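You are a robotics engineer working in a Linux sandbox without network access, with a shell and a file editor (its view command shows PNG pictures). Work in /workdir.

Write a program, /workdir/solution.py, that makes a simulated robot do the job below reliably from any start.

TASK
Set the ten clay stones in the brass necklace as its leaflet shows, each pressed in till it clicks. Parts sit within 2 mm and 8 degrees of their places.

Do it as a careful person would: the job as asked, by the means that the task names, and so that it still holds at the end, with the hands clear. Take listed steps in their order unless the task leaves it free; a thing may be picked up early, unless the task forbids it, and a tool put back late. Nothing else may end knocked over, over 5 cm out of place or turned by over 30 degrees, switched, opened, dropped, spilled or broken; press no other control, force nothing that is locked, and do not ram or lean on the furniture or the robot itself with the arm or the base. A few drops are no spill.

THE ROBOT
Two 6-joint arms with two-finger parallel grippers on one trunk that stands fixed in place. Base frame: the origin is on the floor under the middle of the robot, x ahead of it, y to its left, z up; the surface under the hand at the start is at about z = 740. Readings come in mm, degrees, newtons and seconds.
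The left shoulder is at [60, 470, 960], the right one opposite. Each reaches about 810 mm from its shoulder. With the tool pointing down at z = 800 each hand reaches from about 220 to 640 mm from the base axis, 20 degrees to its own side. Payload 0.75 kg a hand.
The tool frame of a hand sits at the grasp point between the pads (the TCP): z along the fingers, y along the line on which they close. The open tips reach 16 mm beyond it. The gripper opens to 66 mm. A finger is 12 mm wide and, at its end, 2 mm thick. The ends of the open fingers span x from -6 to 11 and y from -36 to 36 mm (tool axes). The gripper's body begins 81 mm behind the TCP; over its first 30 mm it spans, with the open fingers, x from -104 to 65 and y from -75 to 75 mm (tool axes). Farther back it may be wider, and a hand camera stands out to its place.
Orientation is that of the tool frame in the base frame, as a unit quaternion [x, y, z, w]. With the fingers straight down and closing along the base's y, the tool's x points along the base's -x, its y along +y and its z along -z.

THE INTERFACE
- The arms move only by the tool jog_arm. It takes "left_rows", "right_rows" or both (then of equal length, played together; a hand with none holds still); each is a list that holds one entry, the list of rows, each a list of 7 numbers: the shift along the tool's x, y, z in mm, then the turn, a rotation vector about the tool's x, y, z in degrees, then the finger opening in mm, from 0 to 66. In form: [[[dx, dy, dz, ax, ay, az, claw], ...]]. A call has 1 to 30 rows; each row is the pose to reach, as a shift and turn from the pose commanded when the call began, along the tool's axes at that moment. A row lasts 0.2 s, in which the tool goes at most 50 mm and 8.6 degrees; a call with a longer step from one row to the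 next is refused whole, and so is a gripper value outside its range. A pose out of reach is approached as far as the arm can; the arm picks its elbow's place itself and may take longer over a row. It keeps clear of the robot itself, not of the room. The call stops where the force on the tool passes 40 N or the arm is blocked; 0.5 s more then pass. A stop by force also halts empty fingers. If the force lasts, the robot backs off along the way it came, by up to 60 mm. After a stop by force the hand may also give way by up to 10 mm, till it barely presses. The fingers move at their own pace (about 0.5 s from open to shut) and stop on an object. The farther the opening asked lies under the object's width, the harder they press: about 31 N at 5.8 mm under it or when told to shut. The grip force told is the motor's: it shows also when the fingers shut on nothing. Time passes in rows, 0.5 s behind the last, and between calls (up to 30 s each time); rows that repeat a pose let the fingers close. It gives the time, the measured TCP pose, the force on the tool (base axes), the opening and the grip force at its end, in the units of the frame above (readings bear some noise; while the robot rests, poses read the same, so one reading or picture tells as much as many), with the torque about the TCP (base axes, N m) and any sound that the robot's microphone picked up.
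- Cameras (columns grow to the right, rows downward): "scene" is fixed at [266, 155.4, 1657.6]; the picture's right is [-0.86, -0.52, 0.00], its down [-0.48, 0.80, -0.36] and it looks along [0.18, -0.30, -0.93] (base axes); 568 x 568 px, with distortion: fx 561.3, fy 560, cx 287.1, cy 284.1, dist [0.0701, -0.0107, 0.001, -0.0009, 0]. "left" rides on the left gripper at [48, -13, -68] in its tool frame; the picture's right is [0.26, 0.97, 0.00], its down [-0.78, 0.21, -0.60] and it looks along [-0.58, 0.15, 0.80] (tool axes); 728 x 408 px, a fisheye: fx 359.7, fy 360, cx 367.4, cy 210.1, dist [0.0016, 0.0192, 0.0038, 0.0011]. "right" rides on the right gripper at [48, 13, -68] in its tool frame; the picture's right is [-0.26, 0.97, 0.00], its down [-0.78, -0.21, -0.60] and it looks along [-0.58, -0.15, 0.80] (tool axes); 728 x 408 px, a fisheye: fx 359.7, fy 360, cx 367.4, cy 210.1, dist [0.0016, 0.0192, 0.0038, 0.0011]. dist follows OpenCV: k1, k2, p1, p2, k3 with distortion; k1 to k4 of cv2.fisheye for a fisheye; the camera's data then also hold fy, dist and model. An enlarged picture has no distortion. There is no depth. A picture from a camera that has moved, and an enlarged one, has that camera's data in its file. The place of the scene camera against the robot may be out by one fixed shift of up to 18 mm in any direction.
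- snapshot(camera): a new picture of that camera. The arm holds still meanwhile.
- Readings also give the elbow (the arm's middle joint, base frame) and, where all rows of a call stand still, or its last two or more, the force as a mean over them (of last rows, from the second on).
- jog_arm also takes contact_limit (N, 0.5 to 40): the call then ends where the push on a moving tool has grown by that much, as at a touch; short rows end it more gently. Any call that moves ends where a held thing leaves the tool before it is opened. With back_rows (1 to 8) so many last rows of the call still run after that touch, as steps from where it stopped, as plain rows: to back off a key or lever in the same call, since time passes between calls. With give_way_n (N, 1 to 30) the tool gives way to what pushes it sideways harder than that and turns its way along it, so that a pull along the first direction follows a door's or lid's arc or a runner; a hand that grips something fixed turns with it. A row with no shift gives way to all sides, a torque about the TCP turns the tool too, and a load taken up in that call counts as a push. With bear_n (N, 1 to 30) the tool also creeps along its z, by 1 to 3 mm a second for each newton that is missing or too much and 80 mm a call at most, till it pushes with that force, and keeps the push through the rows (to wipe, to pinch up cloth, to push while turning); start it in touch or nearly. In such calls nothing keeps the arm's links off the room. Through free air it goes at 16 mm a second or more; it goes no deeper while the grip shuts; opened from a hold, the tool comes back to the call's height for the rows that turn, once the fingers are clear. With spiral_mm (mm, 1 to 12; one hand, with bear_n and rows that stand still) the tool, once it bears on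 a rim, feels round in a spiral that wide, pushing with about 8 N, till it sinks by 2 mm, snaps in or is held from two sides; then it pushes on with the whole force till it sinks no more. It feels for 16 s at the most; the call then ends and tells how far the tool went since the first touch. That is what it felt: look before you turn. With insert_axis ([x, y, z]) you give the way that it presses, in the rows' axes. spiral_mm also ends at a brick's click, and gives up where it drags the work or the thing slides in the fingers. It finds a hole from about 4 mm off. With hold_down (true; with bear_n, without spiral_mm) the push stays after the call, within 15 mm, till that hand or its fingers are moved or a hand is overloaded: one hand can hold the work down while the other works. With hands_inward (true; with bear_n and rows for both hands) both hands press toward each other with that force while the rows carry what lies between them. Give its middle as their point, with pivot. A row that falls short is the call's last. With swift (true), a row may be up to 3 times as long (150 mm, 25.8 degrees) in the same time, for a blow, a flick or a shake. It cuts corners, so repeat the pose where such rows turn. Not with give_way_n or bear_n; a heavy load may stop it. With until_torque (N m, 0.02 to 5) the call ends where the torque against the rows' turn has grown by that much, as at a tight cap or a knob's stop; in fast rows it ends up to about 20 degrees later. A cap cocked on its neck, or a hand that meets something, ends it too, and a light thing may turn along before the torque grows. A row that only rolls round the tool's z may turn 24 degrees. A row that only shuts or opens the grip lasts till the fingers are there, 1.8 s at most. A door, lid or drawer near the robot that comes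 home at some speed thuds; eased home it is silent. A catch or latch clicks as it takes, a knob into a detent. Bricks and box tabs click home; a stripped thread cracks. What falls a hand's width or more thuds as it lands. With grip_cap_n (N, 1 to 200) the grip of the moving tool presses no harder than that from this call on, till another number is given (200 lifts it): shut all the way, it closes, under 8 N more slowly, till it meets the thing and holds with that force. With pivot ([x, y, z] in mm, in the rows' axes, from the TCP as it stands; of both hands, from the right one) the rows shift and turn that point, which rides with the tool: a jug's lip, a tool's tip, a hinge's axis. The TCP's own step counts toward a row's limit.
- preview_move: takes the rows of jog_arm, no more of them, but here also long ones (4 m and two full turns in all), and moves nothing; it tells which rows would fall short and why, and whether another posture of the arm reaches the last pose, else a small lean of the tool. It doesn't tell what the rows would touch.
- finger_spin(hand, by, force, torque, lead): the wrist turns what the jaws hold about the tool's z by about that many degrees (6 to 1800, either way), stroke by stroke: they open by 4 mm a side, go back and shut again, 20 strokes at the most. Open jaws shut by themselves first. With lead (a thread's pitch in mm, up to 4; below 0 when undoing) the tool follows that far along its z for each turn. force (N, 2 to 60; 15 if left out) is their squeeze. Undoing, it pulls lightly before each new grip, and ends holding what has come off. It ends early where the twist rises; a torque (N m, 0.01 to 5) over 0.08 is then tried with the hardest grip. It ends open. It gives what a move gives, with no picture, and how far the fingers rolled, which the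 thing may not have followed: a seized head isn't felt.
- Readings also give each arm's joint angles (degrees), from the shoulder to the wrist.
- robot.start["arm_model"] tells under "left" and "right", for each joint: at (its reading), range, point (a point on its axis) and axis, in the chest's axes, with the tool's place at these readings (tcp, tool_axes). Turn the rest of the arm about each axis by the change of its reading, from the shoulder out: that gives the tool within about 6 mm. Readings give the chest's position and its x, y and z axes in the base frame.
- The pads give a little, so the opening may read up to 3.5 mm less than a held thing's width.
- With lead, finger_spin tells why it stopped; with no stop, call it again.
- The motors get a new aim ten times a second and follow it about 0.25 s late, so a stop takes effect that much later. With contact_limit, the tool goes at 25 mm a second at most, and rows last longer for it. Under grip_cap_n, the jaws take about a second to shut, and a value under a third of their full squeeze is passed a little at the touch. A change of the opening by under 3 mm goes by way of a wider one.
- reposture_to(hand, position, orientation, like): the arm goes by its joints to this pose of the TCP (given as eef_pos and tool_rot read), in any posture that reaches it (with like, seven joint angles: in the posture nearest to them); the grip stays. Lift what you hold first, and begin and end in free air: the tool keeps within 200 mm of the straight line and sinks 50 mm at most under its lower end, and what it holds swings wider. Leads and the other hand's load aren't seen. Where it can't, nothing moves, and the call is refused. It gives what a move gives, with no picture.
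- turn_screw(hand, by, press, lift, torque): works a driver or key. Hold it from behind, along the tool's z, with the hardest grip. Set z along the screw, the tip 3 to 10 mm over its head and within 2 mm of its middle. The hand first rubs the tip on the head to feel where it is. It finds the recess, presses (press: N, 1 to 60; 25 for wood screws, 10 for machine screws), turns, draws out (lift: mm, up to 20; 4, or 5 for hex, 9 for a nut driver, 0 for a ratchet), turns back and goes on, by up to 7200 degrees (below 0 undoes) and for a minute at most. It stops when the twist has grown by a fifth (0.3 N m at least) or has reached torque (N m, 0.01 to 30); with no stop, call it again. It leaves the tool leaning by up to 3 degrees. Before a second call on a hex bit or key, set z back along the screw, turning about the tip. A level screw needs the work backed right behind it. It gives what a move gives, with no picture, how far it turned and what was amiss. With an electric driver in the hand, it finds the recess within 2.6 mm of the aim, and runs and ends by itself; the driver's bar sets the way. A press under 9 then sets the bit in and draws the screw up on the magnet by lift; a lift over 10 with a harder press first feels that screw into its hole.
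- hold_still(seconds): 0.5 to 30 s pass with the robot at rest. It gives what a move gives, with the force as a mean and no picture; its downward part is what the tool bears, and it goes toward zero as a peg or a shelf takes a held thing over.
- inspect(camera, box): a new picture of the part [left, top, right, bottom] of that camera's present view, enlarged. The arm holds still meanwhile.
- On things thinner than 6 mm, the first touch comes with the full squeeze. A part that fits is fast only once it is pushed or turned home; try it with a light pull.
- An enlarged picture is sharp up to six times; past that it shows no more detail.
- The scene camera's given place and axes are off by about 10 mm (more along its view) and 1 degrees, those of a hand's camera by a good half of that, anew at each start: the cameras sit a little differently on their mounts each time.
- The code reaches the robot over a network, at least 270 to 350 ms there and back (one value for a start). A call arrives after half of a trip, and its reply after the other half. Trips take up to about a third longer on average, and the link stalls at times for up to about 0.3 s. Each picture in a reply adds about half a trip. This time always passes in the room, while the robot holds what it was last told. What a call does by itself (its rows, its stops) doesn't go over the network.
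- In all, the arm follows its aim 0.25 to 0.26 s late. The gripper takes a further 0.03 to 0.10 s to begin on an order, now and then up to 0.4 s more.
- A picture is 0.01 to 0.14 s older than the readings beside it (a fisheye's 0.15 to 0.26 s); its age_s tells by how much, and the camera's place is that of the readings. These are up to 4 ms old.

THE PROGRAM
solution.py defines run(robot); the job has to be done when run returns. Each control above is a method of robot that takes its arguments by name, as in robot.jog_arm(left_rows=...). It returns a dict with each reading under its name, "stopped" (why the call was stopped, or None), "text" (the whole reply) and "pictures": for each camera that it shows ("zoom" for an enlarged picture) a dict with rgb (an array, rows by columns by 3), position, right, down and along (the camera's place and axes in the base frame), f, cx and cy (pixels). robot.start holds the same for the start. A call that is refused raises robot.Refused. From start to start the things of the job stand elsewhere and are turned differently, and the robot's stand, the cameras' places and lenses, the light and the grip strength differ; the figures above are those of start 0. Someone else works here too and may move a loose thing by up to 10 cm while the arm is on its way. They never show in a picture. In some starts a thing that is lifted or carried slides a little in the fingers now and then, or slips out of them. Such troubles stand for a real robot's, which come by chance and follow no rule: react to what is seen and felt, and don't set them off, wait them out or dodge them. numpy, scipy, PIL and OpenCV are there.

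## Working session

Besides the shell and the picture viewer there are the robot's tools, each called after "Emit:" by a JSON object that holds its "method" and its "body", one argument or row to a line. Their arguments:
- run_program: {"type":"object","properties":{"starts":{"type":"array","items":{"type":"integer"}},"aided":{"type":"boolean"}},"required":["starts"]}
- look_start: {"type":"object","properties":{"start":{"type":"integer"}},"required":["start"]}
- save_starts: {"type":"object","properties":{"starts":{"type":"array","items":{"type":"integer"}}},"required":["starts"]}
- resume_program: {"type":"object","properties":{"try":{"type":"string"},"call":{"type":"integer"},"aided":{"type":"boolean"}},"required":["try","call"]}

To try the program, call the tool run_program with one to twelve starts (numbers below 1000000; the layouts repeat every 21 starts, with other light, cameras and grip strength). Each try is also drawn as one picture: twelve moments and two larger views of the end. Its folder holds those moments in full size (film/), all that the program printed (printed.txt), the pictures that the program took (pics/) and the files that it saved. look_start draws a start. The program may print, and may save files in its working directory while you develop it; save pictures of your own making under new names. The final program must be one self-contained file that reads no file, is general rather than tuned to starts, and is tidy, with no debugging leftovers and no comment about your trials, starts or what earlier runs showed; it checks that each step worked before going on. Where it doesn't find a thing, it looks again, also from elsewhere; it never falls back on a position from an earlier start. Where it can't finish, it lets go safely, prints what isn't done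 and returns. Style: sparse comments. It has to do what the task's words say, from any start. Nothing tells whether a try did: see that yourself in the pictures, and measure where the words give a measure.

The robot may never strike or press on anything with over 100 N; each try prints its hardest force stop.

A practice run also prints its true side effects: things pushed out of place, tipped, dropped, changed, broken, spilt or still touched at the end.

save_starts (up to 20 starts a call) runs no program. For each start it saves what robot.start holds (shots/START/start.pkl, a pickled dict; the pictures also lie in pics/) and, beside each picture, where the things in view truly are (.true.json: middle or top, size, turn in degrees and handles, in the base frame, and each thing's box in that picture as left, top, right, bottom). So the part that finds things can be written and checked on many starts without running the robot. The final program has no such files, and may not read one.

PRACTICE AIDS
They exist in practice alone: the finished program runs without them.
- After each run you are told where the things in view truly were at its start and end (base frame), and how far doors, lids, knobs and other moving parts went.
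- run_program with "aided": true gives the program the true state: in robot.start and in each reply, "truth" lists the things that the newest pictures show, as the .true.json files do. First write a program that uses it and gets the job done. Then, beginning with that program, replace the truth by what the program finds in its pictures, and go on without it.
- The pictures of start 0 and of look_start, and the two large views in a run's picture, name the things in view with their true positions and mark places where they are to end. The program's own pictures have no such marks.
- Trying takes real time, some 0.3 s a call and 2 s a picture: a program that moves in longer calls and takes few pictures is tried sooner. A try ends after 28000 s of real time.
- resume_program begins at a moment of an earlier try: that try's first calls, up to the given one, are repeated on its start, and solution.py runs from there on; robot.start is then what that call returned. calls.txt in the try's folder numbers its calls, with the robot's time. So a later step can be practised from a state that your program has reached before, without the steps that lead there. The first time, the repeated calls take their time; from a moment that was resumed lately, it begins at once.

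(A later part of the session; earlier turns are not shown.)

```bash
cd /workdir && cat parts/30_vision.py
```

```text
def picture_pose(picture):
    u, _, vt = np.linalg.svd(np.c_[picture['right'], picture['down'], picture['along']])
    pose = frame(picture['position'])
    pose[:3, :3] = u @ vt
    return pose


class View:
    """An enlarged, undistorted picture of a hand's camera."""

    def __init__(self, picture, arm):
        self.arm, self.opening = arm, arm.width
        self.rgb = cv2.GaussianBlur(picture['rgb'] * arm.gain, (0, 0), 0.7)
        self.focal, self.centre = picture['f'], np.array([picture['cx'], picture['cy']])
        self.joints = arm.ik(picture_pose(picture) @ inv(arm.given_mount))
        self.clear = np.zeros(self.rgb.shape[:2], 'u1')
        self.clear[4:-4, 4:-4] = 1
        self.open = self.clear.copy()
        if arm.mount is not None:
            corners = np.vstack([FINGER_TIP, FINGER_TIP + 2.1 * (FINGER_WAIST - FINGER_TIP)])
            for finger in fingers(corners, self.opening):
                self.cover(self.clear, apply(inv(arm.mount), finger), 0.6)

    @property
    def camera(self):
        return self.arm.true_pose(self.joints) @ self.arm.mount

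    def project(self, points):
        return points[..., :2] / np.maximum(points[..., 2:], 1.0) * self.focal + self.centre

    def cover(self, mask, points, margin):
        """Clears the mask where a convex body (camera frame) hides the view."""
        hull = cv2.convexHull(np.clip(self.project(points), -9000, 9000).round().astype('i4'))
        cv2.fillConvexPoly(mask, hull, 0)
        cv2.polylines(mask, [hull], True, 0, int(2 * margin * self.focal / 100) + 3)

    def sample(self, image, pixels, mode=cv2.INTER_LINEAR):
        pixels = np.clip(pixels, -9000, 9000).astype('f4')
        return cv2.remap(image, pixels[..., 0], pixels[..., 1], mode)

    def brass(self):
        return 1.5 * np.sqrt(self.rgb[..., 0] + 10) - 0.7 * np.sqrt(self.rgb[..., 2] + 10)


class Edges:
    """Edges of a model in one view. They run from bright inside to dark outside in the given image.

    shape(pose) gives the model's edge points and, for each, a point ahead on the edge and a point outside it.
    """

    def __init__(self, view, image, mask, shape, faintest):
        self.view, self.image, self.mask, self.shape, self.faintest = view, image, mask, shape, faintest

    def find(self, pose, reach):
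        view = self.view
        points, ahead, outside = self.shape(pose)
        at = view.project(apply(pose, points))
        along = unit(view.project(apply(pose, ahead)) - at)
        across = along[:, ::-1] * (1, -1)
        across *= np.sign(((view.project(apply(pose, outside)) - at) * across).sum(1))[:, None]
        step = max(0.5, reach / 30)
        offsets = np.arange(-reach - 2 * step, reach + 2.1 * step, step)
        lines = at[:, None] + offsets[:, None] * across[:, None]
        profile = sum(view.sample(self.image, lines + k * along[:, None]) for k in (-1.5, 0, 1.5)) / 3
        clear = view.sample(self.mask, lines, cv2.INTER_NEAREST) > 0
        slope = (profile[:, :-2] - profile[:, 2:]) / (2 * step)
        left, mid, right = slope[:, :-2], slope[:, 1:-1], slope[:, 2:]
        offsets = offsets[2:-2]
        peaks = mid * ((mid >= left) & (mid >= right) & clear[:, :-4] & clear[:, 4:])
        best = np.arange(len(at)), np.argmax(peaks * np.exp(-0.5 * (offsets / reach) ** 2), axis=1)
        bend = np.minimum(left[best] - 2 * mid[best] + right[best], -1e-9)
        offset = offsets[best[1]] + step * np.clip(0.5 * (left[best] - right[best]) / bend, -1, 1)
        visible = clear[:, clear.shape[1] // 2]
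        found = visible & (peaks[best] > self.faintest)
        return points[found], (at + offset[:, None] * across)[found], across[found], visible.sum()


class Fit:
    """The pose of a model in the camera frame that best explains its edges, near a guess of known covariance."""

    def __init__(self, edges, guess, covariance, reaches):
        self.pose, prior = guess, inv(covariance)
        for reach in reaches:
            found = [each.find(self.pose, reach) for each in edges]
            scale = max(reach / 4, 0.6)
            for _ in range(4):
                parts = [self.linearise(each.view, *f[:3]) for each, f in zip(edges, found)]
                miss, slopes = np.concatenate([p[0] for p in parts]), np.vstack([p[1] for p in parts])
                weights = 1 / (1 + (miss / scale) ** 2) / (1.5 * scale) ** 2
                information = prior + slopes.T @ (slopes * weights[:, None])
                pull = slopes.T @ (weights * miss) - prior @ unscrew(inv(guess) @ self.pose)
                self.pose = self.pose @ screw(np.linalg.solve(information, pull))
        self.covariance = inv(information)
        self.change = unscrew(inv(guess) @ self.pose)
        self.matched = int((abs(miss) < reaches[-1] / 2).sum())
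        self.share = self.matched / max(sum(f[3] for f in found), 1)

    def linearise(self, view, points, pixels, across):
        seen = apply(self.pose, points)
        miss = ((pixels - view.project(seen)) * across).sum(1)
        slope = np.c_[across, -(across * seen[:, :2]).sum(1) / seen[:, 2]] * view.focal / seen[:, 2:]
        slope = slope @ self.pose[:3, :3]
        return miss, np.c_[slope, np.radians(np.cross(points, slope))]


def finger_edges(view):
    lines = ((FINGER_WAIST[0], FINGER_TIP[0], 30, (0, -1, 0)), (FINGER_TIP[0], FINGER_TIP[1], 12, (0, -1, 0)),
             (FINGER_TIP[2], FINGER_WAIST[2], 30, (1, 0, 0)))
    points = np.vstack([np.linspace(a, b, n + 4)[2:-2] for a, b, n, _ in lines])
    ahead = points + np.vstack([np.tile(0.01 * (b - a), (n, 1)) for a, b, n, _ in lines])
    outside = points + np.vstack([np.tile(out, (n, 1)) for _, _, n, out in lines])
    shape = [np.vstack(fingers(each, view.opening)) for each in (points, ahead, outside)]
    return Edges(view, -np.sqrt(view.rgb[..., 1] + 10), view.open, lambda pose: shape, 0.3)


def rim_points():
    rims = [kind.rim(RIM_WIDTH) for kind, _, _ in SETTINGS]
    points = np.vstack([lift(edge + (x, y), RIM) for (edge, _), (_, x, y) in zip(rims, SETTINGS)])
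    normals = lift(np.vstack([normal for _, normal in rims]), 0.0)
    return points, points + 0.1 * np.cross((0, 0, 1), normals), points + 0.1 * normals


RIMS = rim_points()


def necklace_edges(view, mask):
    return Edges(view, view.brass(), mask, lambda pose: RIMS, 0.3)


def stone_edges(view, kind):
    def outline(pose):
        pixels = view.project(apply(pose, kind.body))
        hull = cv2.convexHull(pixels.astype('f4'), returnPoints=False)[:, 0]
        line = resample(pixels[hull], kind.body[hull], 640)
        return line[::8], line[1::8], line[::8] + 0.02 * (line[::8] - (0, 0, 5))
    if kind.petal_length:
        return Edges(view, np.sqrt(view.rgb[..., 2] + 10), view.clear, lambda pose: kind.petals, 0.3)
    return Edges(view, view.rgb @ kind.tint, view.clear, outline, 2.5)


def fit_stone(view, kind, guesses, covariance, reach):
    """The best fit of a stone from guesses in the camera frame, each right within reach. None if there is none."""
    edges = stone_edges(view, kind)
    scale = view.focal / guesses[0][2, 3]
    reaches = np.maximum(np.geomspace(reach, 0.45, 4) * scale, 2)
    fit = max((Fit([edges], guess, covariance, reaches) for guess in guesses), key=lambda each: each.matched)
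    return fit if fit.matched >= 30 and fit.share > 0.7 else None


def ground_points(centre, half, step, z):
    steps = np.arange(-half, half + step / 2, step)
    x, y = np.meshgrid(centre[0] + steps, centre[1] + steps, indexing='ij')
    return np.dstack([x, y, np.full_like(x, z)])


def search_necklace(view, guess, filled, turns, scales):
    """Coarse pose of the necklace in the camera frame, within 200 mm of the guess."""
    step, half = 1.5, 150
    red, green, blue = cv2.split(view.rgb)
    brass = ((red > 1.35 * blue + 6) & (red > green)).astype('f4') - 0.3
    pixels = view.project(apply(guess, ground_points((0, 0), 330, step, RIM - 1)))
    ground = view.sample(brass * view.clear, pixels)
    ring = lift(RING_RADIUS * compass(90)[5:-5] + (RING_X, 0), 0)
    best = -np.inf, None
    for turn in turns:
        for scale in scales:
            def drawn(points):
                return (apply(level(0, 0, 0, turn), points)[:, 1::-1] * scale / step + half / step).round().astype('i4')
            template = np.zeros((int(2 * half / step) + 1,) * 2, 'f4')
            cv2.polylines(template, [drawn(ring)], False, 1, 2)
            for index, (kind, x, y) in enumerate(SETTINGS):
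                cup = drawn(lift(kind.outline[::6] + RIM_WIDTH * kind.normals[::6] + (x, y), 0))
                if index in filled:
                    cv2.polylines(template, [cup], True, 0.6, 2)
                else:
                    cv2.fillPoly(template, [cup], 1)
            _, score, _, (column, row) = cv2.minMaxLoc(cv2.matchTemplate(ground, template, cv2.TM_CCORR))
            if score > best[0]:
                pose = guess @ level(row * step + half - 330, column * step + half - 330, 0, turn)
                pose[:3, 3] /= scale
                best = score, pose
    return best[1]


class Ground:
    """A view laid flat on a level plane, at one pixel to the millimetre."""

    def __init__(self, view, centre, half, z):
        self.view, self.points = view, ground_points(centre, half, 1.0, z)
        seen = apply(inv(view.camera), self.points)
        pixels = view.project(seen)
        self.clear = (view.sample(view.clear, pixels, cv2.INTER_NEAREST) > 0) & (norm(seen, axis=2) < 430)
        blur = max(0.4 * view.focal / max(np.median(norm(seen, axis=2)), 120) - 0.7, 0.01)
        self.rgb = view.sample(cv2.GaussianBlur(view.rgb, (0, 0), blur), pixels)
        self.light = self.rgb.sum(2)
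        self.colour = self.rgb / (self.light[..., None] + 1)
        green = self.colour @ np.array([-1, 2, -1], 'f4')
        self.table = self.clear & (cv2.blur(green, (3, 3)) > 0.055) & (self.colour[..., 2] > 0.25) & (self.light > 90)

    def blobs(self, kind):
        """Places and turns at which a coloured stone may lie."""
        mask = self.clear & (norm(self.colour - kind.colour, axis=2) < 0.1) & (self.light > 60)
        mask = cv2.morphologyEx(mask.astype('u1'), cv2.MORPH_OPEN, np.ones((3, 3), 'u1'))
        _, _, stats, middles = cv2.connectedComponentsWithStats(mask)
        for area, (column, row) in zip(stats[1:, cv2.CC_STAT_AREA], middles[1:].round().astype(int)):
            if 0.55 < area / kind.area < 3.5:
                yield row, column, range(0, kind.period, 30)

    def flowers(self, kind):
        """Places and turns at which a daisy may lie, from the rhythm of its petals."""
        count, half = 360 // kind.period, int(kind.petal_length)
        x, y = np.mgrid[-half:half + 1, -half:half + 1]
        ring = (abs(np.hypot(x, y) / kind.petal_length - 0.68) < 0.22).astype('f4')
        ring /= ring.sum()
        wave = ring * np.exp(1j * count * np.arctan2(y, x))
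        wave -= ring * wave.sum()
        real, imaginary, mean = (cv2.filter2D(self.light, -1, k.astype('f4')) for k in (wave.real, wave.imag, ring))
        contrast = np.sqrt(np.maximum(cv2.filter2D(self.light ** 2, -1, ring) - mean ** 2, 0))
        score = (np.hypot(real, imaginary) / (contrast + 0.1 * mean + 5) * self.clear).astype('f4')
        for row, column in np.argwhere((score > 0.3) & (score == cv2.dilate(score, np.ones((15, 15), 'u1')))):
            yield row, column, [np.degrees(np.arctan2(imaginary[row, column], real[row, column])) / count]

    def on_paper(self, row, column, kind):
        around = (np.array([row, column]) + (kind.radius + 9) * compass(24)).round().astype(int)
        around = tuple(np.clip(around, 0, len(self.light) - 1).T)
        paper = self.clear & ~self.table & (self.light > 200)
        return paper[around].sum() > 0.5 * self.clear[around].sum()

    def stones(self, kind, floor):
        """True poses of the stones of a kind in this view; floor gives the height of the ground at a place."""
        camera, found = self.view.camera, []
        for row, column, turns in self.flowers(kind) if kind.petal_length else self.blobs(kind):
            if self.on_paper(row, column, kind):
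                continue
            ray = self.points[row, column] - camera[:3, 3]
            z = floor(self.points[row, column])
            x, y, _ = camera[:3, 3] + ray * (z + (11 if kind.petal_length else 5) - camera[2, 3]) / ray[2]
            middle = frame((-cv2.moments(kind.outline.astype('f4'))['m10'] / kind.area, 0, 0))
            guesses = [inv(camera) @ level(x, y, z, turn) @ middle for turn in turns]
            fit = fit_stone(self.view, kind, guesses, spread(3, 3, 1.2, 0.3, 0.3, 15), 1.5 if kind.petal_length else 3)
            if fit and abs(fit.change[2]) < 3.5 and norm(fit.change[3:5]) < 3:
                found.append(camera @ fit.pose)
        return found
```

```bash
cd /workdir && cat parts/40_arm.py parts/50_necklace.py
```

```text
def turned(axis, degrees):
    """Rotation matrices about y (axis 1) or z (axis 2), for any array of angles."""
    cos, sin = np.cos(np.radians(degrees)), np.sin(np.radians(degrees))
    a, b = (axis + 1) % 3, (axis + 2) % 3
    matrix = np.zeros(np.shape(degrees) + (3, 3))
    matrix[..., axis, axis] = 1
    matrix[..., a, a], matrix[..., b, b], matrix[..., a, b], matrix[..., b, a] = cos, cos, -sin, sin
    return matrix


def tool_pose(position, yaw, pitch=0.0):
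    """Fingers down; the camera looks toward yaw, and a pitch below zero leans the tips that way."""
    axes = turned(2, yaw) @ turned(1, 180.0 + np.asarray(pitch))
    pose = np.zeros(axes.shape[:-2] + (4, 4))
    pose[..., :3, :3], pose[..., :3, 3], pose[..., 3, 3] = axes, position, 1
    return pose


HAND_BODY = np.array([(x, side * y, z) for side in (1, -1) for x, y, z in
                      ((-113, 25, -115), (-103, 25, -92), (-80, 25, -135), (25, 75, -81), (-25, 75, -81), (65, 20, -72))])
TRUNK_X, TRUNK_TOP, LEAFLET_LEAN = 195.0, 875.0, 0.52


def body_points(pose):
    return np.einsum('...ij,kj->...ki', pose[..., :3, :3], HAND_BODY) + pose[..., None, :3, 3]


def forward_reach(pose):
    """How far ahead the foot of the leaning leaflet must be for the hand to stay off it."""
    body = body_points(pose)
    aside = abs(body[..., 1] - pose[..., None, 1, 3])
    return (body[..., 0] - LEAFLET_LEAN * (body[..., 2] - TABLE) + 0.23 * aside).max(-1)


def trunk_overlap(pose):
    body = body_points(pose)
    return np.clip(np.minimum(TRUNK_X - body[..., 0], TRUNK_TOP - body[..., 2]).max(-1), 0, None)


class Arm:
    """One arm: its kinematics, the errors of its readings and the slack that friction leaves in its joints."""

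    # Offsets of the six joints, then a shift and turn of the base, then of the tool.
    ERRORS = (0.5, 0.5, 0.5, 3, 3, 3, 8, 8, 5, 0.4, 0.4, 0.4, 1.5, 1, 1.5, 0.2, 0.3, 0.2)
    SLACK = np.array([(-0.13, -2.2, -0.4, -0.16, -0.16, -0.16), (0.13, 0.0, 0.4, 0.16, 0.16, 0.16)])
    STIFFNESS = np.array([3.3, 4.0, 3.9, 0.3, 2.5, 0.3])  # N m per degree
    WORK_CENTRE = frame((450, -50, PAD))

    def __init__(self, robot, side):
        self.robot, self.side, self.sign = robot, side, 1 if side == 'left' else -1
        model = robot.start['arm_model'][side]
        points = np.array(model['point'])
        upper = points[3] - points[1]
        self.shoulder = points[1] + robot.start['chest position']
        self.upper, self.fore, self.hand = norm(upper), norm(points[5] - points[3]), norm(model['tcp'] - points[5])
        outward = np.cross(model['axis'][1], (0, 0, 1))
        self.bend = np.degrees(np.arctan2(upper @ outward, upper[2])) - model['at'][1]
        self.take(robot.start)
        self.given_mount = inv(self.fk(self.joints)) @ picture_pose(robot.start['pictures'][side])
        self.mount, self.gain, self.errors = None, np.ones(3, 'f4'), np.zeros(len(self.ERRORS))
        self.aim, self.opening = self.joints.copy(), 66.0
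        self.slack, self.heading = self.SLACK.copy(), np.ones(6, int)
        self.fence = 510.0

    def take(self, reply):
        pose = frame(reply[self.side + '_eef_pos'])
        pose[:3, :3] = Rotation.from_quat(reply[self.side + '_tool_rot']).as_matrix()
        self.joints, self.reply = self.ik(pose), reply
        self.width = reply[self.side + '_gripper_width']

    def fk(self, q):
        waist = turned(2, q[0])
        forearm = waist @ turned(1, q[1] + q[2])
        pose = np.eye(4)
        pose[:3, :3] = forearm @ turned(2, q[3]) @ turned(1, q[4]) @ turned(2, q[5])
        pose[:3, 3] = (self.shoulder + self.upper * (waist @ turned(1, q[1] + self.bend))[:, 2]
                       + self.fore * forearm[:, 2] + self.hand * pose[:3, 2])
        return pose

    def wrist(self, pose):
        return pose[..., :3, 3] - self.hand * pose[..., :3, 2] - self.shoulder

    def ik(self, pose):
        """Elbow-up joint angles, for one pose or an array of them."""
        wrist = self.wrist(pose)
        reach = np.clip(norm(wrist, axis=-1), 100, self.upper + self.fore - 2)
        slope = np.degrees(np.arctan2(norm(wrist[..., :2], axis=-1), wrist[..., 2]))
        waist = np.degrees(np.arctan2(wrist[..., 1], wrist[..., 0]))
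        upper, fore = (np.degrees(np.arccos((a * a + reach ** 2 - b * b) / (2 * a * reach)))
                       for a, b in ((self.upper, self.fore), (self.fore, self.upper)))
        hand = np.swapaxes(turned(2, waist) @ turned(1, slope + fore), -1, -2) @ pose[..., :3, :3]
        angles = (np.arctan2(hand[..., 1, 2], hand[..., 0, 2]), np.arccos(np.clip(hand[..., 2, 2], -1, 1)),
                  np.arctan2(hand[..., 2, 1], -hand[..., 2, 0]))
        return np.stack([waist, slope - upper - self.bend, upper + fore + self.bend, *np.degrees(angles)], axis=-1)

    def true_pose(self, q, errors=None):
        errors = self.errors if errors is None else errors
        base = self.WORK_CENTRE @ screw(errors[6:12]) @ inv(self.WORK_CENTRE)
        return base @ self.fk(q + errors[:6]) @ screw(errors[12:])

    def joints_for(self, pose):
        base = self.WORK_CENTRE @ screw(self.errors[6:12]) @ inv(self.WORK_CENTRE)
        return self.ik(inv(base) @ pose @ inv(screw(self.errors[12:]))) - self.errors[:6]

    @property
    def pose(self):
        return self.true_pose(self.joints)

    def jacobian(self, point):
        """Shift of a point of the tool and turn of the tool, per degree of each joint."""
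        here = self.pose @ frame(point)
        moved = [self.true_pose(self.joints + 0.01 * each) @ frame(point) for each in np.eye(6)]
        return np.array([np.r_[(m - here)[:3, 3], unscrew(m @ inv(here))[3:]] for m in moved]).T / 0.01

    def play(self, aims, holds=1, **options):
        """Commands the joint angles one after the other. Tells whether the arm went through all of them."""
        steps, last = [], self.aim
        for aim in aims:
            leap = unscrew(inv(self.fk(last)) @ self.fk(aim))
            count = int(max(norm(leap[:3]) / 42, norm(leap[3:]) / 7.8)) + 1
            steps += list(np.linspace(last, aim, count + 1)[1:])
            last = aim
        steps += [last] * holds
        for first in range(0, len(steps), 21):
            back = inv(self.fk(self.aim))
            rows = [unscrew(back @ self.fk(q)).tolist() + [self.opening] for q in steps[first:first + 21]]
            self.take(self.robot.jog_arm(**{self.side + '_rows': [rows]}, **options))
            if self.reply['stopped']:
                self.aim = self.joints.copy()
                return False
            self.aim = steps[first:first + 21][-1]
        return True

    def follow(self, path):
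        """Goes through the joint angles, leading each joint by the slack for the way it turns."""
        start, last, aims = self.joints, self.joints.copy(), []
        aim = self.aim
        for q in path:
            moves = abs(q - last) > 0.025
            self.heading = np.where(moves, q > last, self.heading)
            last = np.where(moves, q, last)
            aim = np.where(moves, q + self.slack[self.heading, range(6)], aim)
            aims.append(aim)
        if not self.play(aims):
            raise Trouble(f'the {self.side} arm was stopped: {self.reply["stopped"]}')
        moved = abs(np.array(path) - start).max(0) > 0.025
        lag = moved * (self.aim - self.joints - self.slack[self.heading, range(6)])
        note('follow', self.side, start, np.array(path), self.aim, self.joints, self.heading, self.slack)  #dev
        edge = self.slack[self.heading, range(6)] + 0.8 * lag
        usual = np.ptp(self.SLACK, axis=0)
        width = np.clip(np.ptp(self.slack, axis=0) + 0.25 * lag * (2 * self.heading - 1), 0.6 * usual, 1.8 * usual)
        self.slack = np.array([edge - self.heading * width, edge + (1 - self.heading) * width])

    def nudge(self, now, goal, point):
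        """A small, exact move of a point of the tool, by as few of the heavy joints as will do."""
        miss = np.r_[apply(goal, point) - apply(now, point), unscrew(goal @ inv(now))[3:]]
        weights = np.array([1, 1, 0.7, 0.6, 0.6, 0.5])
        slopes, miss = self.jacobian(point) * weights[:, None], miss * weights
        choices = []
        for heavy in np.ndindex(2, 2, 2):
            used = slopes * np.r_[heavy, 1, 1, 1]
            step = np.linalg.solve(used.T @ used + 0.01 * np.eye(6), used.T @ miss)
            cost = norm(used @ step - miss) ** 2 + np.dot(heavy, (0.5, 0.2 if step[1] > 0 else 6, 0.6))
            choices.append((cost, step))
        self.follow([self.joints + min(choices, key=lambda choice: choice[0])[1]])

    def leaning(self, force, point):
        """How far the joints must be led to press straight down at a point of the tool."""
        return -np.degrees(self.jacobian(point)[2]) / 1000 * force / self.STIFFNESS

    def line(self, start, pose, pace):
        """Joint angles for a straight move of the tips that keeps the hand off the leaflet and the trunk."""
        end, first = self.joints_for(pose), self.true_pose(start)
        count = int(max(norm((pose - first)[:3, 3]) / pace, abs(end - start).max() / 5)) + 1
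        fences = [max(self.fence, forward_reach(each)) for each in (first, pose)]
        path = []
        for share in np.arange(1, count) / count:
            share = (share + (1 - np.cos(np.pi * share)) / 2) / 2
            between = self.true_pose(start + share * (end - start))
            between[:3, 3] = (first + share * (pose - first))[:3, 3]
            between[0, 3] -= max(forward_reach(between) - np.interp(share, (0, 1), fences), 0)
            between[[0, 2], 3] += trunk_overlap(between)
            path.append(self.joints_for(between))
        return path + [end]

    def move(self, *poses, pace=28):
        path = [self.joints]
        for pose in poses:
            path += self.line(path[-1], pose, pace)
        self.follow(path[1:])

    def travel(self, pose, height=TABLE + 85):
        """Goes up to the given height, across, and down to the pose."""
        here = self.pose
        height = max(height, pose[2, 3] + 14)
        up = [raised(here, height - here[2, 3])] if here[2, 3] < height - 8 else []
        self.move(*up, raised(pose, height - pose[2, 3]), pose)

    def grip(self, opening, **options):
        self.opening = float(opening)
        self.play([], holds=1, **options)

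    def look(self, box=(160, 0, 568, 408)):
        return View(self.robot.inspect(camera=self.side, box=list(box))['pictures']['zoom'], self)

    def find_mount(self):
        """Finds the camera's true place on the hand from the outline of the fingers."""
        edges = []
        for opening in (24, 62):
            self.grip(opening)
            edges.append(finger_edges(self.look()))
        tries = [Fit(edges, inv(frame(shift) @ self.given_mount), spread(6, 6, 6, 0.7, 0.7, 0.7), (50, 35, 22, 14, 8, 4, 2, 2))
                 for shift in ((4, 0, 0), (-4, 0, 0), (12, 0, 0), (4, 8, 0), (4, -8, 0), (4, 0, 8), (4, 0, -8))]
        best = max(tries, key=lambda fit: fit.matched)
        if best.share < 0.6:
            return False
        self.mount = inv(best.pose)
        self.gain *= TABLE_COLOUR / np.median(edges[-1].view.rgb[:220, 120:600], axis=(0, 1))
        return True


class Necklace:
    """Tracks the necklace's place together with the errors of both arms, in one Kalman filter."""

    VIEW_NOISE = spread(0.4, 0.4, 0.4, 0.08, 0.08, 0.08)

    def __init__(self, arms):
        self.arms, self.filled = arms, {}
        self.place = np.r_[Arm.WORK_CENTRE[:2, 3], 0.0]
        self.covariance = spread(100, 100, 10, *Arm.ERRORS * len(arms))

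    @property
    def pose(self):
        return level(*self.place[:2], PAD, self.place[2])

    def loosen(self, shift, turn):
        self.covariance[:3, :3] += spread(shift, shift, turn)

    def columns(self, arm):
        first = 3 + len(Arm.ERRORS) * self.arms.index(arm)
        return np.r_[0:3, first:first + len(Arm.ERRORS)]

    def predict(self, view):
        """The necklace's pose in the camera frame, its slopes over the filter's state, and its covariance."""
        arm = view.arm

        def seen(state):
            camera = arm.true_pose(view.joints, state[3:-6]) @ screw(state[-6:]) @ arm.mount
            return inv(camera) @ level(*state[:2], PAD, state[2])
        state = np.r_[self.place, arm.errors, np.zeros(6)]
        pose = seen(state)
        slopes = np.array([unscrew(inv(pose) @ seen(state + 0.01 * each)) for each in np.eye(len(state))]).T / 0.01
        wide = np.zeros((6, len(self.covariance)))
        wide[:, self.columns(arm)] = slopes[:, :-6]
        return pose, wide, wide @ self.covariance @ wide.T + slopes[:, -6:] @ self.VIEW_NOISE @ slopes[:, -6:].T

    def mask(self, view, pose, held=None):
        mask = view.clear.copy()
        for index in self.filled:
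            view.cover(mask, apply(pose @ seat(index), SETTINGS[index][0].body), 0.5)
        if held is not None:
            view.cover(mask, held, 0.8)
        return mask

    def measure(self, view, held=None, search=False):
        """Fits the rims in the view; held are the points of a stone in the hand. None where they don't fit."""
        pose, _, covariance = self.predict(view)
        reaches = (8, 5, 3, 2, 2)
        if search:
            pose = search_necklace(view, pose, self.filled, range(-20, 21, 4), (0.88, 0.94, 1.0, 1.06, 1.12))
            reaches = (20, 14) + reaches
            covariance = covariance + spread(3, 3, 3, 0.1, 0.1, 3)
        fit = Fit([necklace_edges(view, self.mask(view, pose, held))], pose, covariance, reaches)
        return fit if fit.matched > 40 and fit.share > 0.5 else None

    def learn(self, view, fit):
        """Updates the filter with a fit, relinearising where the step is large."""
        step = np.zeros(len(self.covariance))
        for _ in range(4):
            pose, slopes, covariance = self.predict(view)
            gain = self.covariance @ slopes.T @ inv(covariance + fit.covariance)
            change = gain @ (unscrew(inv(pose) @ fit.pose) + slopes @ step) - step
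            step += change
            self.place += change[:3]
            for arm in self.arms:
                arm.errors += change[self.columns(arm)[3:]]
        self.covariance -= gain @ slopes @ self.covariance
        self.covariance = (self.covariance + self.covariance.T) / 2
```

```bash
cd /workdir && cat parts/60_plan.py dev/harness.py dev/e2.py dev/util.py
```

```text
PITCHES = np.arange(-36, 37, 4)
YAWS = np.arange(0, 360, 9)
GRIP_HEIGHT = 4.6
BLOCKED, REGRASP = 100.0, 12.0


def grasp_pose(place, yaw, pitch):
    """Tool pose that holds a stone standing at the place, with the fingertips clear of a setting's rim."""
    pose = tool_pose((0, 0, 0), yaw, pitch)
    near, far = FINGER_TIP[1, 0], FINGER_TIP[0, 0]
    along = (near + far) / 2 - 4.3 * np.clip(np.asarray(pitch) / 15, -1, 1)
    slope = pose[..., 2, 0]
    pose[..., :3, 3] = place - pose[..., :3, 0] * along[..., None] - pose[..., :3, 2] * 16
    pose[..., 2, 3] += GRIP_HEIGHT - np.minimum((near - along) * slope, (far - along) * slope)
    return pose


def strain(arm, poses, fence):
    """How awkward tool poses are for an arm."""
    def over(value, limit, scale):
        return (np.maximum(value - limit, 0) / scale) ** 2
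    reach, q = norm(arm.wrist(poses), axis=-1), arm.ik(poses)
    blocked = (reach > 601) | (q[..., 4] < 18) | (q[..., 4] > 120) | (abs(q[..., 5]) > 162) | (abs(q[..., 3]) > 100)
    return (BLOCKED * blocked + over(reach, 565, 14) + over(45, q[..., 4], 9) + (q[..., 5] / 150) ** 2
            + over(forward_reach(poses), fence, 4) + over(trunk_overlap(poses), 0, 3)
            + over(TABLE + 55, body_points(poses)[..., 2].min(-1), 10))


def finger_room(kind, place, yaws, obstacles):
    """Free width beside the stone for the fingers, at each yaw of the hand."""
    offsets = np.vstack([obstacles, [(1e3, 1e3)]]) - place[:2]
    offsets = np.einsum('nij,ki->nkj', turned(2, yaws)[:, :2, :2], offsets)
    return np.where(abs(offsets[..., 0]) < 12, abs(offsets[..., 1]), 1e3).min(1) - kind.width(0) / 2


class Stop:
    """A place where a stone is picked up or put down, with the cost of each arm, yaw and pitch there."""

    def __init__(self, arms, kind, pose, obstacles, setting=None):
        self.pose, self.setting = pose, setting
        yaws = yaw_of(pose) + YAWS
        poses = grasp_pose(pose[:3, 3], yaws[:, None] + 0 * PITCHES, 0 * yaws[:, None] + PITCHES)
        self.room = finger_room(kind, pose[:3, 3], yaws, obstacles)
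        cramped = (np.maximum(15 - self.room, 0) / 3.5) ** 2 + 2 * np.maximum(7 - self.room, 0) ** 2
        self.costs = np.array([strain(arm, poses, max(arm.fence, pose[0, 3] + 20)) for arm in arms]) + cramped[:, None]


class Hop:
    """One carry: an arm grips a stone at an angle and pitch, and puts it down at a stop with a given turn."""

    def __init__(self, cost, arm, grip, pitch, stop, turn):
        self.cost, self.arm, self.grip, self.pitch, self.stop, self.turn = cost, arm, grip, pitch, stop, turn

    def grasp(self, stone_pose):
        return grasp_pose(stone_pose[:3, 3], yaw_of(stone_pose) + self.grip, self.pitch)


def plan(arms, kind, start, goal, rests):
    """The first hop of the cheapest way from the start to the goal, by way of two rests at most."""
    count = len(YAWS)
    grips = kind.grips // 9

    def hops(source, source_turns, target, remaining):
        turns = np.flatnonzero(np.isfinite(remaining))
        pick = source.costs[:, (np.array(source_turns)[:, None] + grips) % count] + (PITCHES / 16) ** 2
        put = target.costs[:, (turns[:, None] + grips) % count] + remaining[turns, None, None]
        return pick[:, :, None] + put[:, None], turns

    ends = [(goal, np.where(YAWS % kind.period == 0, 0, np.inf))]
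    for _ in range(3):
        options = []
        for stop, remaining in ends:
            costs, turns = hops(start, [0], stop, remaining)
            arm, _, turn, grip, pitch = np.unravel_index(np.argmin(costs), costs.shape)
            options.append(Hop(costs.min(), arms[arm], kind.grips[grip], PITCHES[pitch], stop, YAWS[turns[turn]]))
        best = min(options, key=lambda hop: hop.cost)
        if best.cost < REGRASP * (1.5 if len(ends) == 1 else 3):
            break
        ends = ends[:1] + [(rest, REGRASP + np.min([hops(rest, range(count), *end)[0].min((0, 2, 3, 4)) for end in ends], 0))
                           for rest in rests]
    return best




# ---- development harness
import pickle, time, traceback
np.set_printoptions(suppress=True, linewidth=220, precision=2)
LOG = []
class Rec:
    def __init__(s, robot):
        s.r = robot; s.start = robot.start; s.Refused = robot.Refused; s.n = 0; LOG.append(('start', {}, robot.start))
    def __getattr__(s, n):
        def f(**k):
            s.n += 1
            r = getattr(s.r, n)(**k); LOG.append((n, k, r)); return r
        return f
def note(*a): LOG.append(('note', a[0], pickle.loads(pickle.dumps(a[1:]))))
def dump():
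    out = []
    for n, k, r in LOG:
        if n == 'inspect':
            p = dict(r['pictures']['zoom']); p['rgb'] = cv2.imencode('.png', p['rgb'])[1]; r = dict(r, pictures={'zoom': p})
        out.append((n, k, r))
    pickle.dump(out, open('log.pkl', 'wb'))
def run(robot):
    try: main(Rec(robot))
    finally: dump()
def sound(a): return [l for l in a.reply['text'].split('\n') if not l.startswith(('left','right','chest','time'))]
def main(robot):
    arms=[Arm(robot,s) for s in ('left','right')]; nk=Necklace(arms); L,a=arms
    L.travel(tool_pose((300,400,930),-20))
    a.travel(tool_pose((370,a.sign*290-65,880),-10*a.sign)); print(a.find_mount())
    for i,(back,z,dy,pt) in enumerate(((130,930,0,-5),(70,850,-40,-10),(70,850,50,-5))):
        az=np.degrees(np.arctan2(*(nk.place[:2]-a.shoulder[:2])[::-1]))+dy
        p=np.r_[nk.place[:2]-back*np.array([np.cos(np.radians(az)),np.sin(np.radians(az))]),z]
        a.travel(tool_pose(p,az,pt)); v=a.look(); f=nk.measure(v,search=True); nk.learn(v,f); print(f.matched,f.share,nk.place)
    for x in arms: x.fence=nk.place[0]+132
    for kind,xy,index in ((LARGE,(483,-299),0),(PINK,(373,-249),4),(TEAL,(341,-194),6)):
        a.opening=62.; a.travel(raised(grasp_pose(np.r_[xy,740],30,0),35)); v=a.look()
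        st=Ground(v,xy,60,746).stones(kind,lambda p:TABLE)[0]; print('stone',unscrew(st))
        none=np.zeros((0,2)); hop=plan([a],kind,Stop([a],kind,st,none),Stop([a],kind,nk.pose@seat(index),none),[])
        print('hop',hop.cost,hop.grip,hop.pitch,hop.turn)
        a.opening=kind.width(0)+18; a.travel(raised(hop.grasp(st),7),height=0); box=(225,30,505,310)
        for k in range(3):
            v=a.look(box); f=fit_stone(v,kind,[inv(v.camera)@st],spread(3,3,1.5,.3,.3,3),3); st=v.camera@f.pose; now=a.true_pose(v.joints); G=hop.grasp(st)
            e=(now-G)[:3,3]; print(robot.n,'pick',f.matched,round(f.share,2),unscrew(st),'err',e,unscrew(now@inv(G))[3:])
            if abs(e[2])<.7 and norm(e[:2])<1.2: break
            a.nudge(now,G,(4,0,16))
        held=inv(a.mount)@inv(now)@st
        a.grip(0); print('width',a.width,a.reply['right_grip_force'],sound(a))
        a.move(raised(a.pose,25)); v=a.look(box); f=fit_stone(v,kind,[held],spread(2,2,1.5,3,3,5),3); print('held',f.matched,f.share,f.change,a.width,unscrew(inv(frame(turn=(0,180,0)))@a.mount@f.pose)); held=f.pose
        goal=lambda z: nk.pose@level(*SETTINGS[index][1:],z,hop.turn)@inv(a.mount@held)
        a.travel(goal(17),height=810)
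        def see(learn):
            nonlocal held
            v=a.look((200,0,528,328)); f=fit_stone(v,kind,[held],spread(1,1,1,2,2,2),1.5)
            ch=f.change if f else None
            if f: held=f.pose
            pose,_,cov=nk.predict(v); n=Fit([necklace_edges(v,nk.mask(v,pose,apply(held,kind.body)))],pose,cov+spread(2,2,.5,.1,.1,1),(12,8,5,3,2))
            if learn: nk.learn(v,n)
            rel=inv(n.pose@level(*SETTINGS[index][1:],0,hop.turn))@held
            print(robot.n,'rel',unscrew(rel),'neck',n.matched,round(n.share,2),n.change,'stone',f and f.matched,ch,'F',a.reply['right_wrist_force'],sound(a))
            return v,rel
        def toward(v,rel,z):
            now=a.true_pose(v.joints); inhand=a.mount@held
            a.nudge(now,now@inhand@inv(rel)@frame((0,0,z))@inv(inhand),inhand[:3,3])
        v,rel=see(True)
        for z in (9,6.5,6.5):
            toward(v,rel,min(z,rel[2,3])); v,rel=see(True)
            if z<7 and norm(rel[:2,3])<.4: break
        print('CALL before descent',robot.n)
        for z in (4,2):
            toward(v,rel,z); v,rel=see(False)
        aim=a.aim.copy(); q0=a.joints.copy(); lead=a.leaning(1,(a.mount@held)[:3,3]); print('lead',lead*20)
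        for F in (4,8,13,19,26):
            ok=a.play([aim+lead*F]); print('F',F,end=' '); v,rel=see(False)
            if not ok or 'click' in a.reply['text']: break
        a.play([aim+a.joints-q0]); v,rel=see(False)
        a.grip(kind.width(0)+6); v,rel=see(False); a.move(raised(a.pose,22)); nk.filled[index]=1
        v=a.look(); n=nk.measure(v); f=fit_stone(v,kind,[n.pose@level(*SETTINGS[index][1:],CUP_FLOOR,hop.turn)],spread(1,1,1.5,2,2,3),2); print('after',n.change,f and unscrew(inv(n.pose@level(*SETTINGS[index][1:],0,hop.turn))@f.pose))
import sys,pickle,glob; sys.path.insert(0,'/workdir/dev')
from lib import *
np.set_printoptions(suppress=True, linewidth=220, precision=2)
def load(run):
    L=pickle.load(open(glob.glob(f'/workdir/runs/{run}*/log.pkl')[0],'rb')); return L
def pic(r):
    p=dict(r['pictures']['zoom'])
    if p['rgb'].ndim<3: p['rgb']=cv2.imdecode(p['rgb'],1)
    return p
class Fake:
    def __init__(s,L): s.start=L[0][2]
def draw(v,pts,im=None,col=(0,0,255),size=None):
    if im is None: im=np.ascontiguousarray(np.clip(255*(v.rgb[...,::-1]/255)**.7,0,255).astype('u1'))
    for u in v.project(pts): cv2.circle(im,tuple(int(round(x*8)) for x in np.clip(u,-9000,9000)),10,col,-1,cv2.LINE_AA,3)
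    return im
def sheet(ims,cols,w,name='v/a.png'):
    ims=[cv2.resize(i,(w,w),interpolation=cv2.INTER_AREA) for i in ims]; ims+=[0*ims[0]]*(-len(ims)%cols)
    cv2.imwrite('/workdir/'+name,np.vstack([np.hstack(ims[i:i+cols]) for i in range(0,len(ims),cols)]))
```

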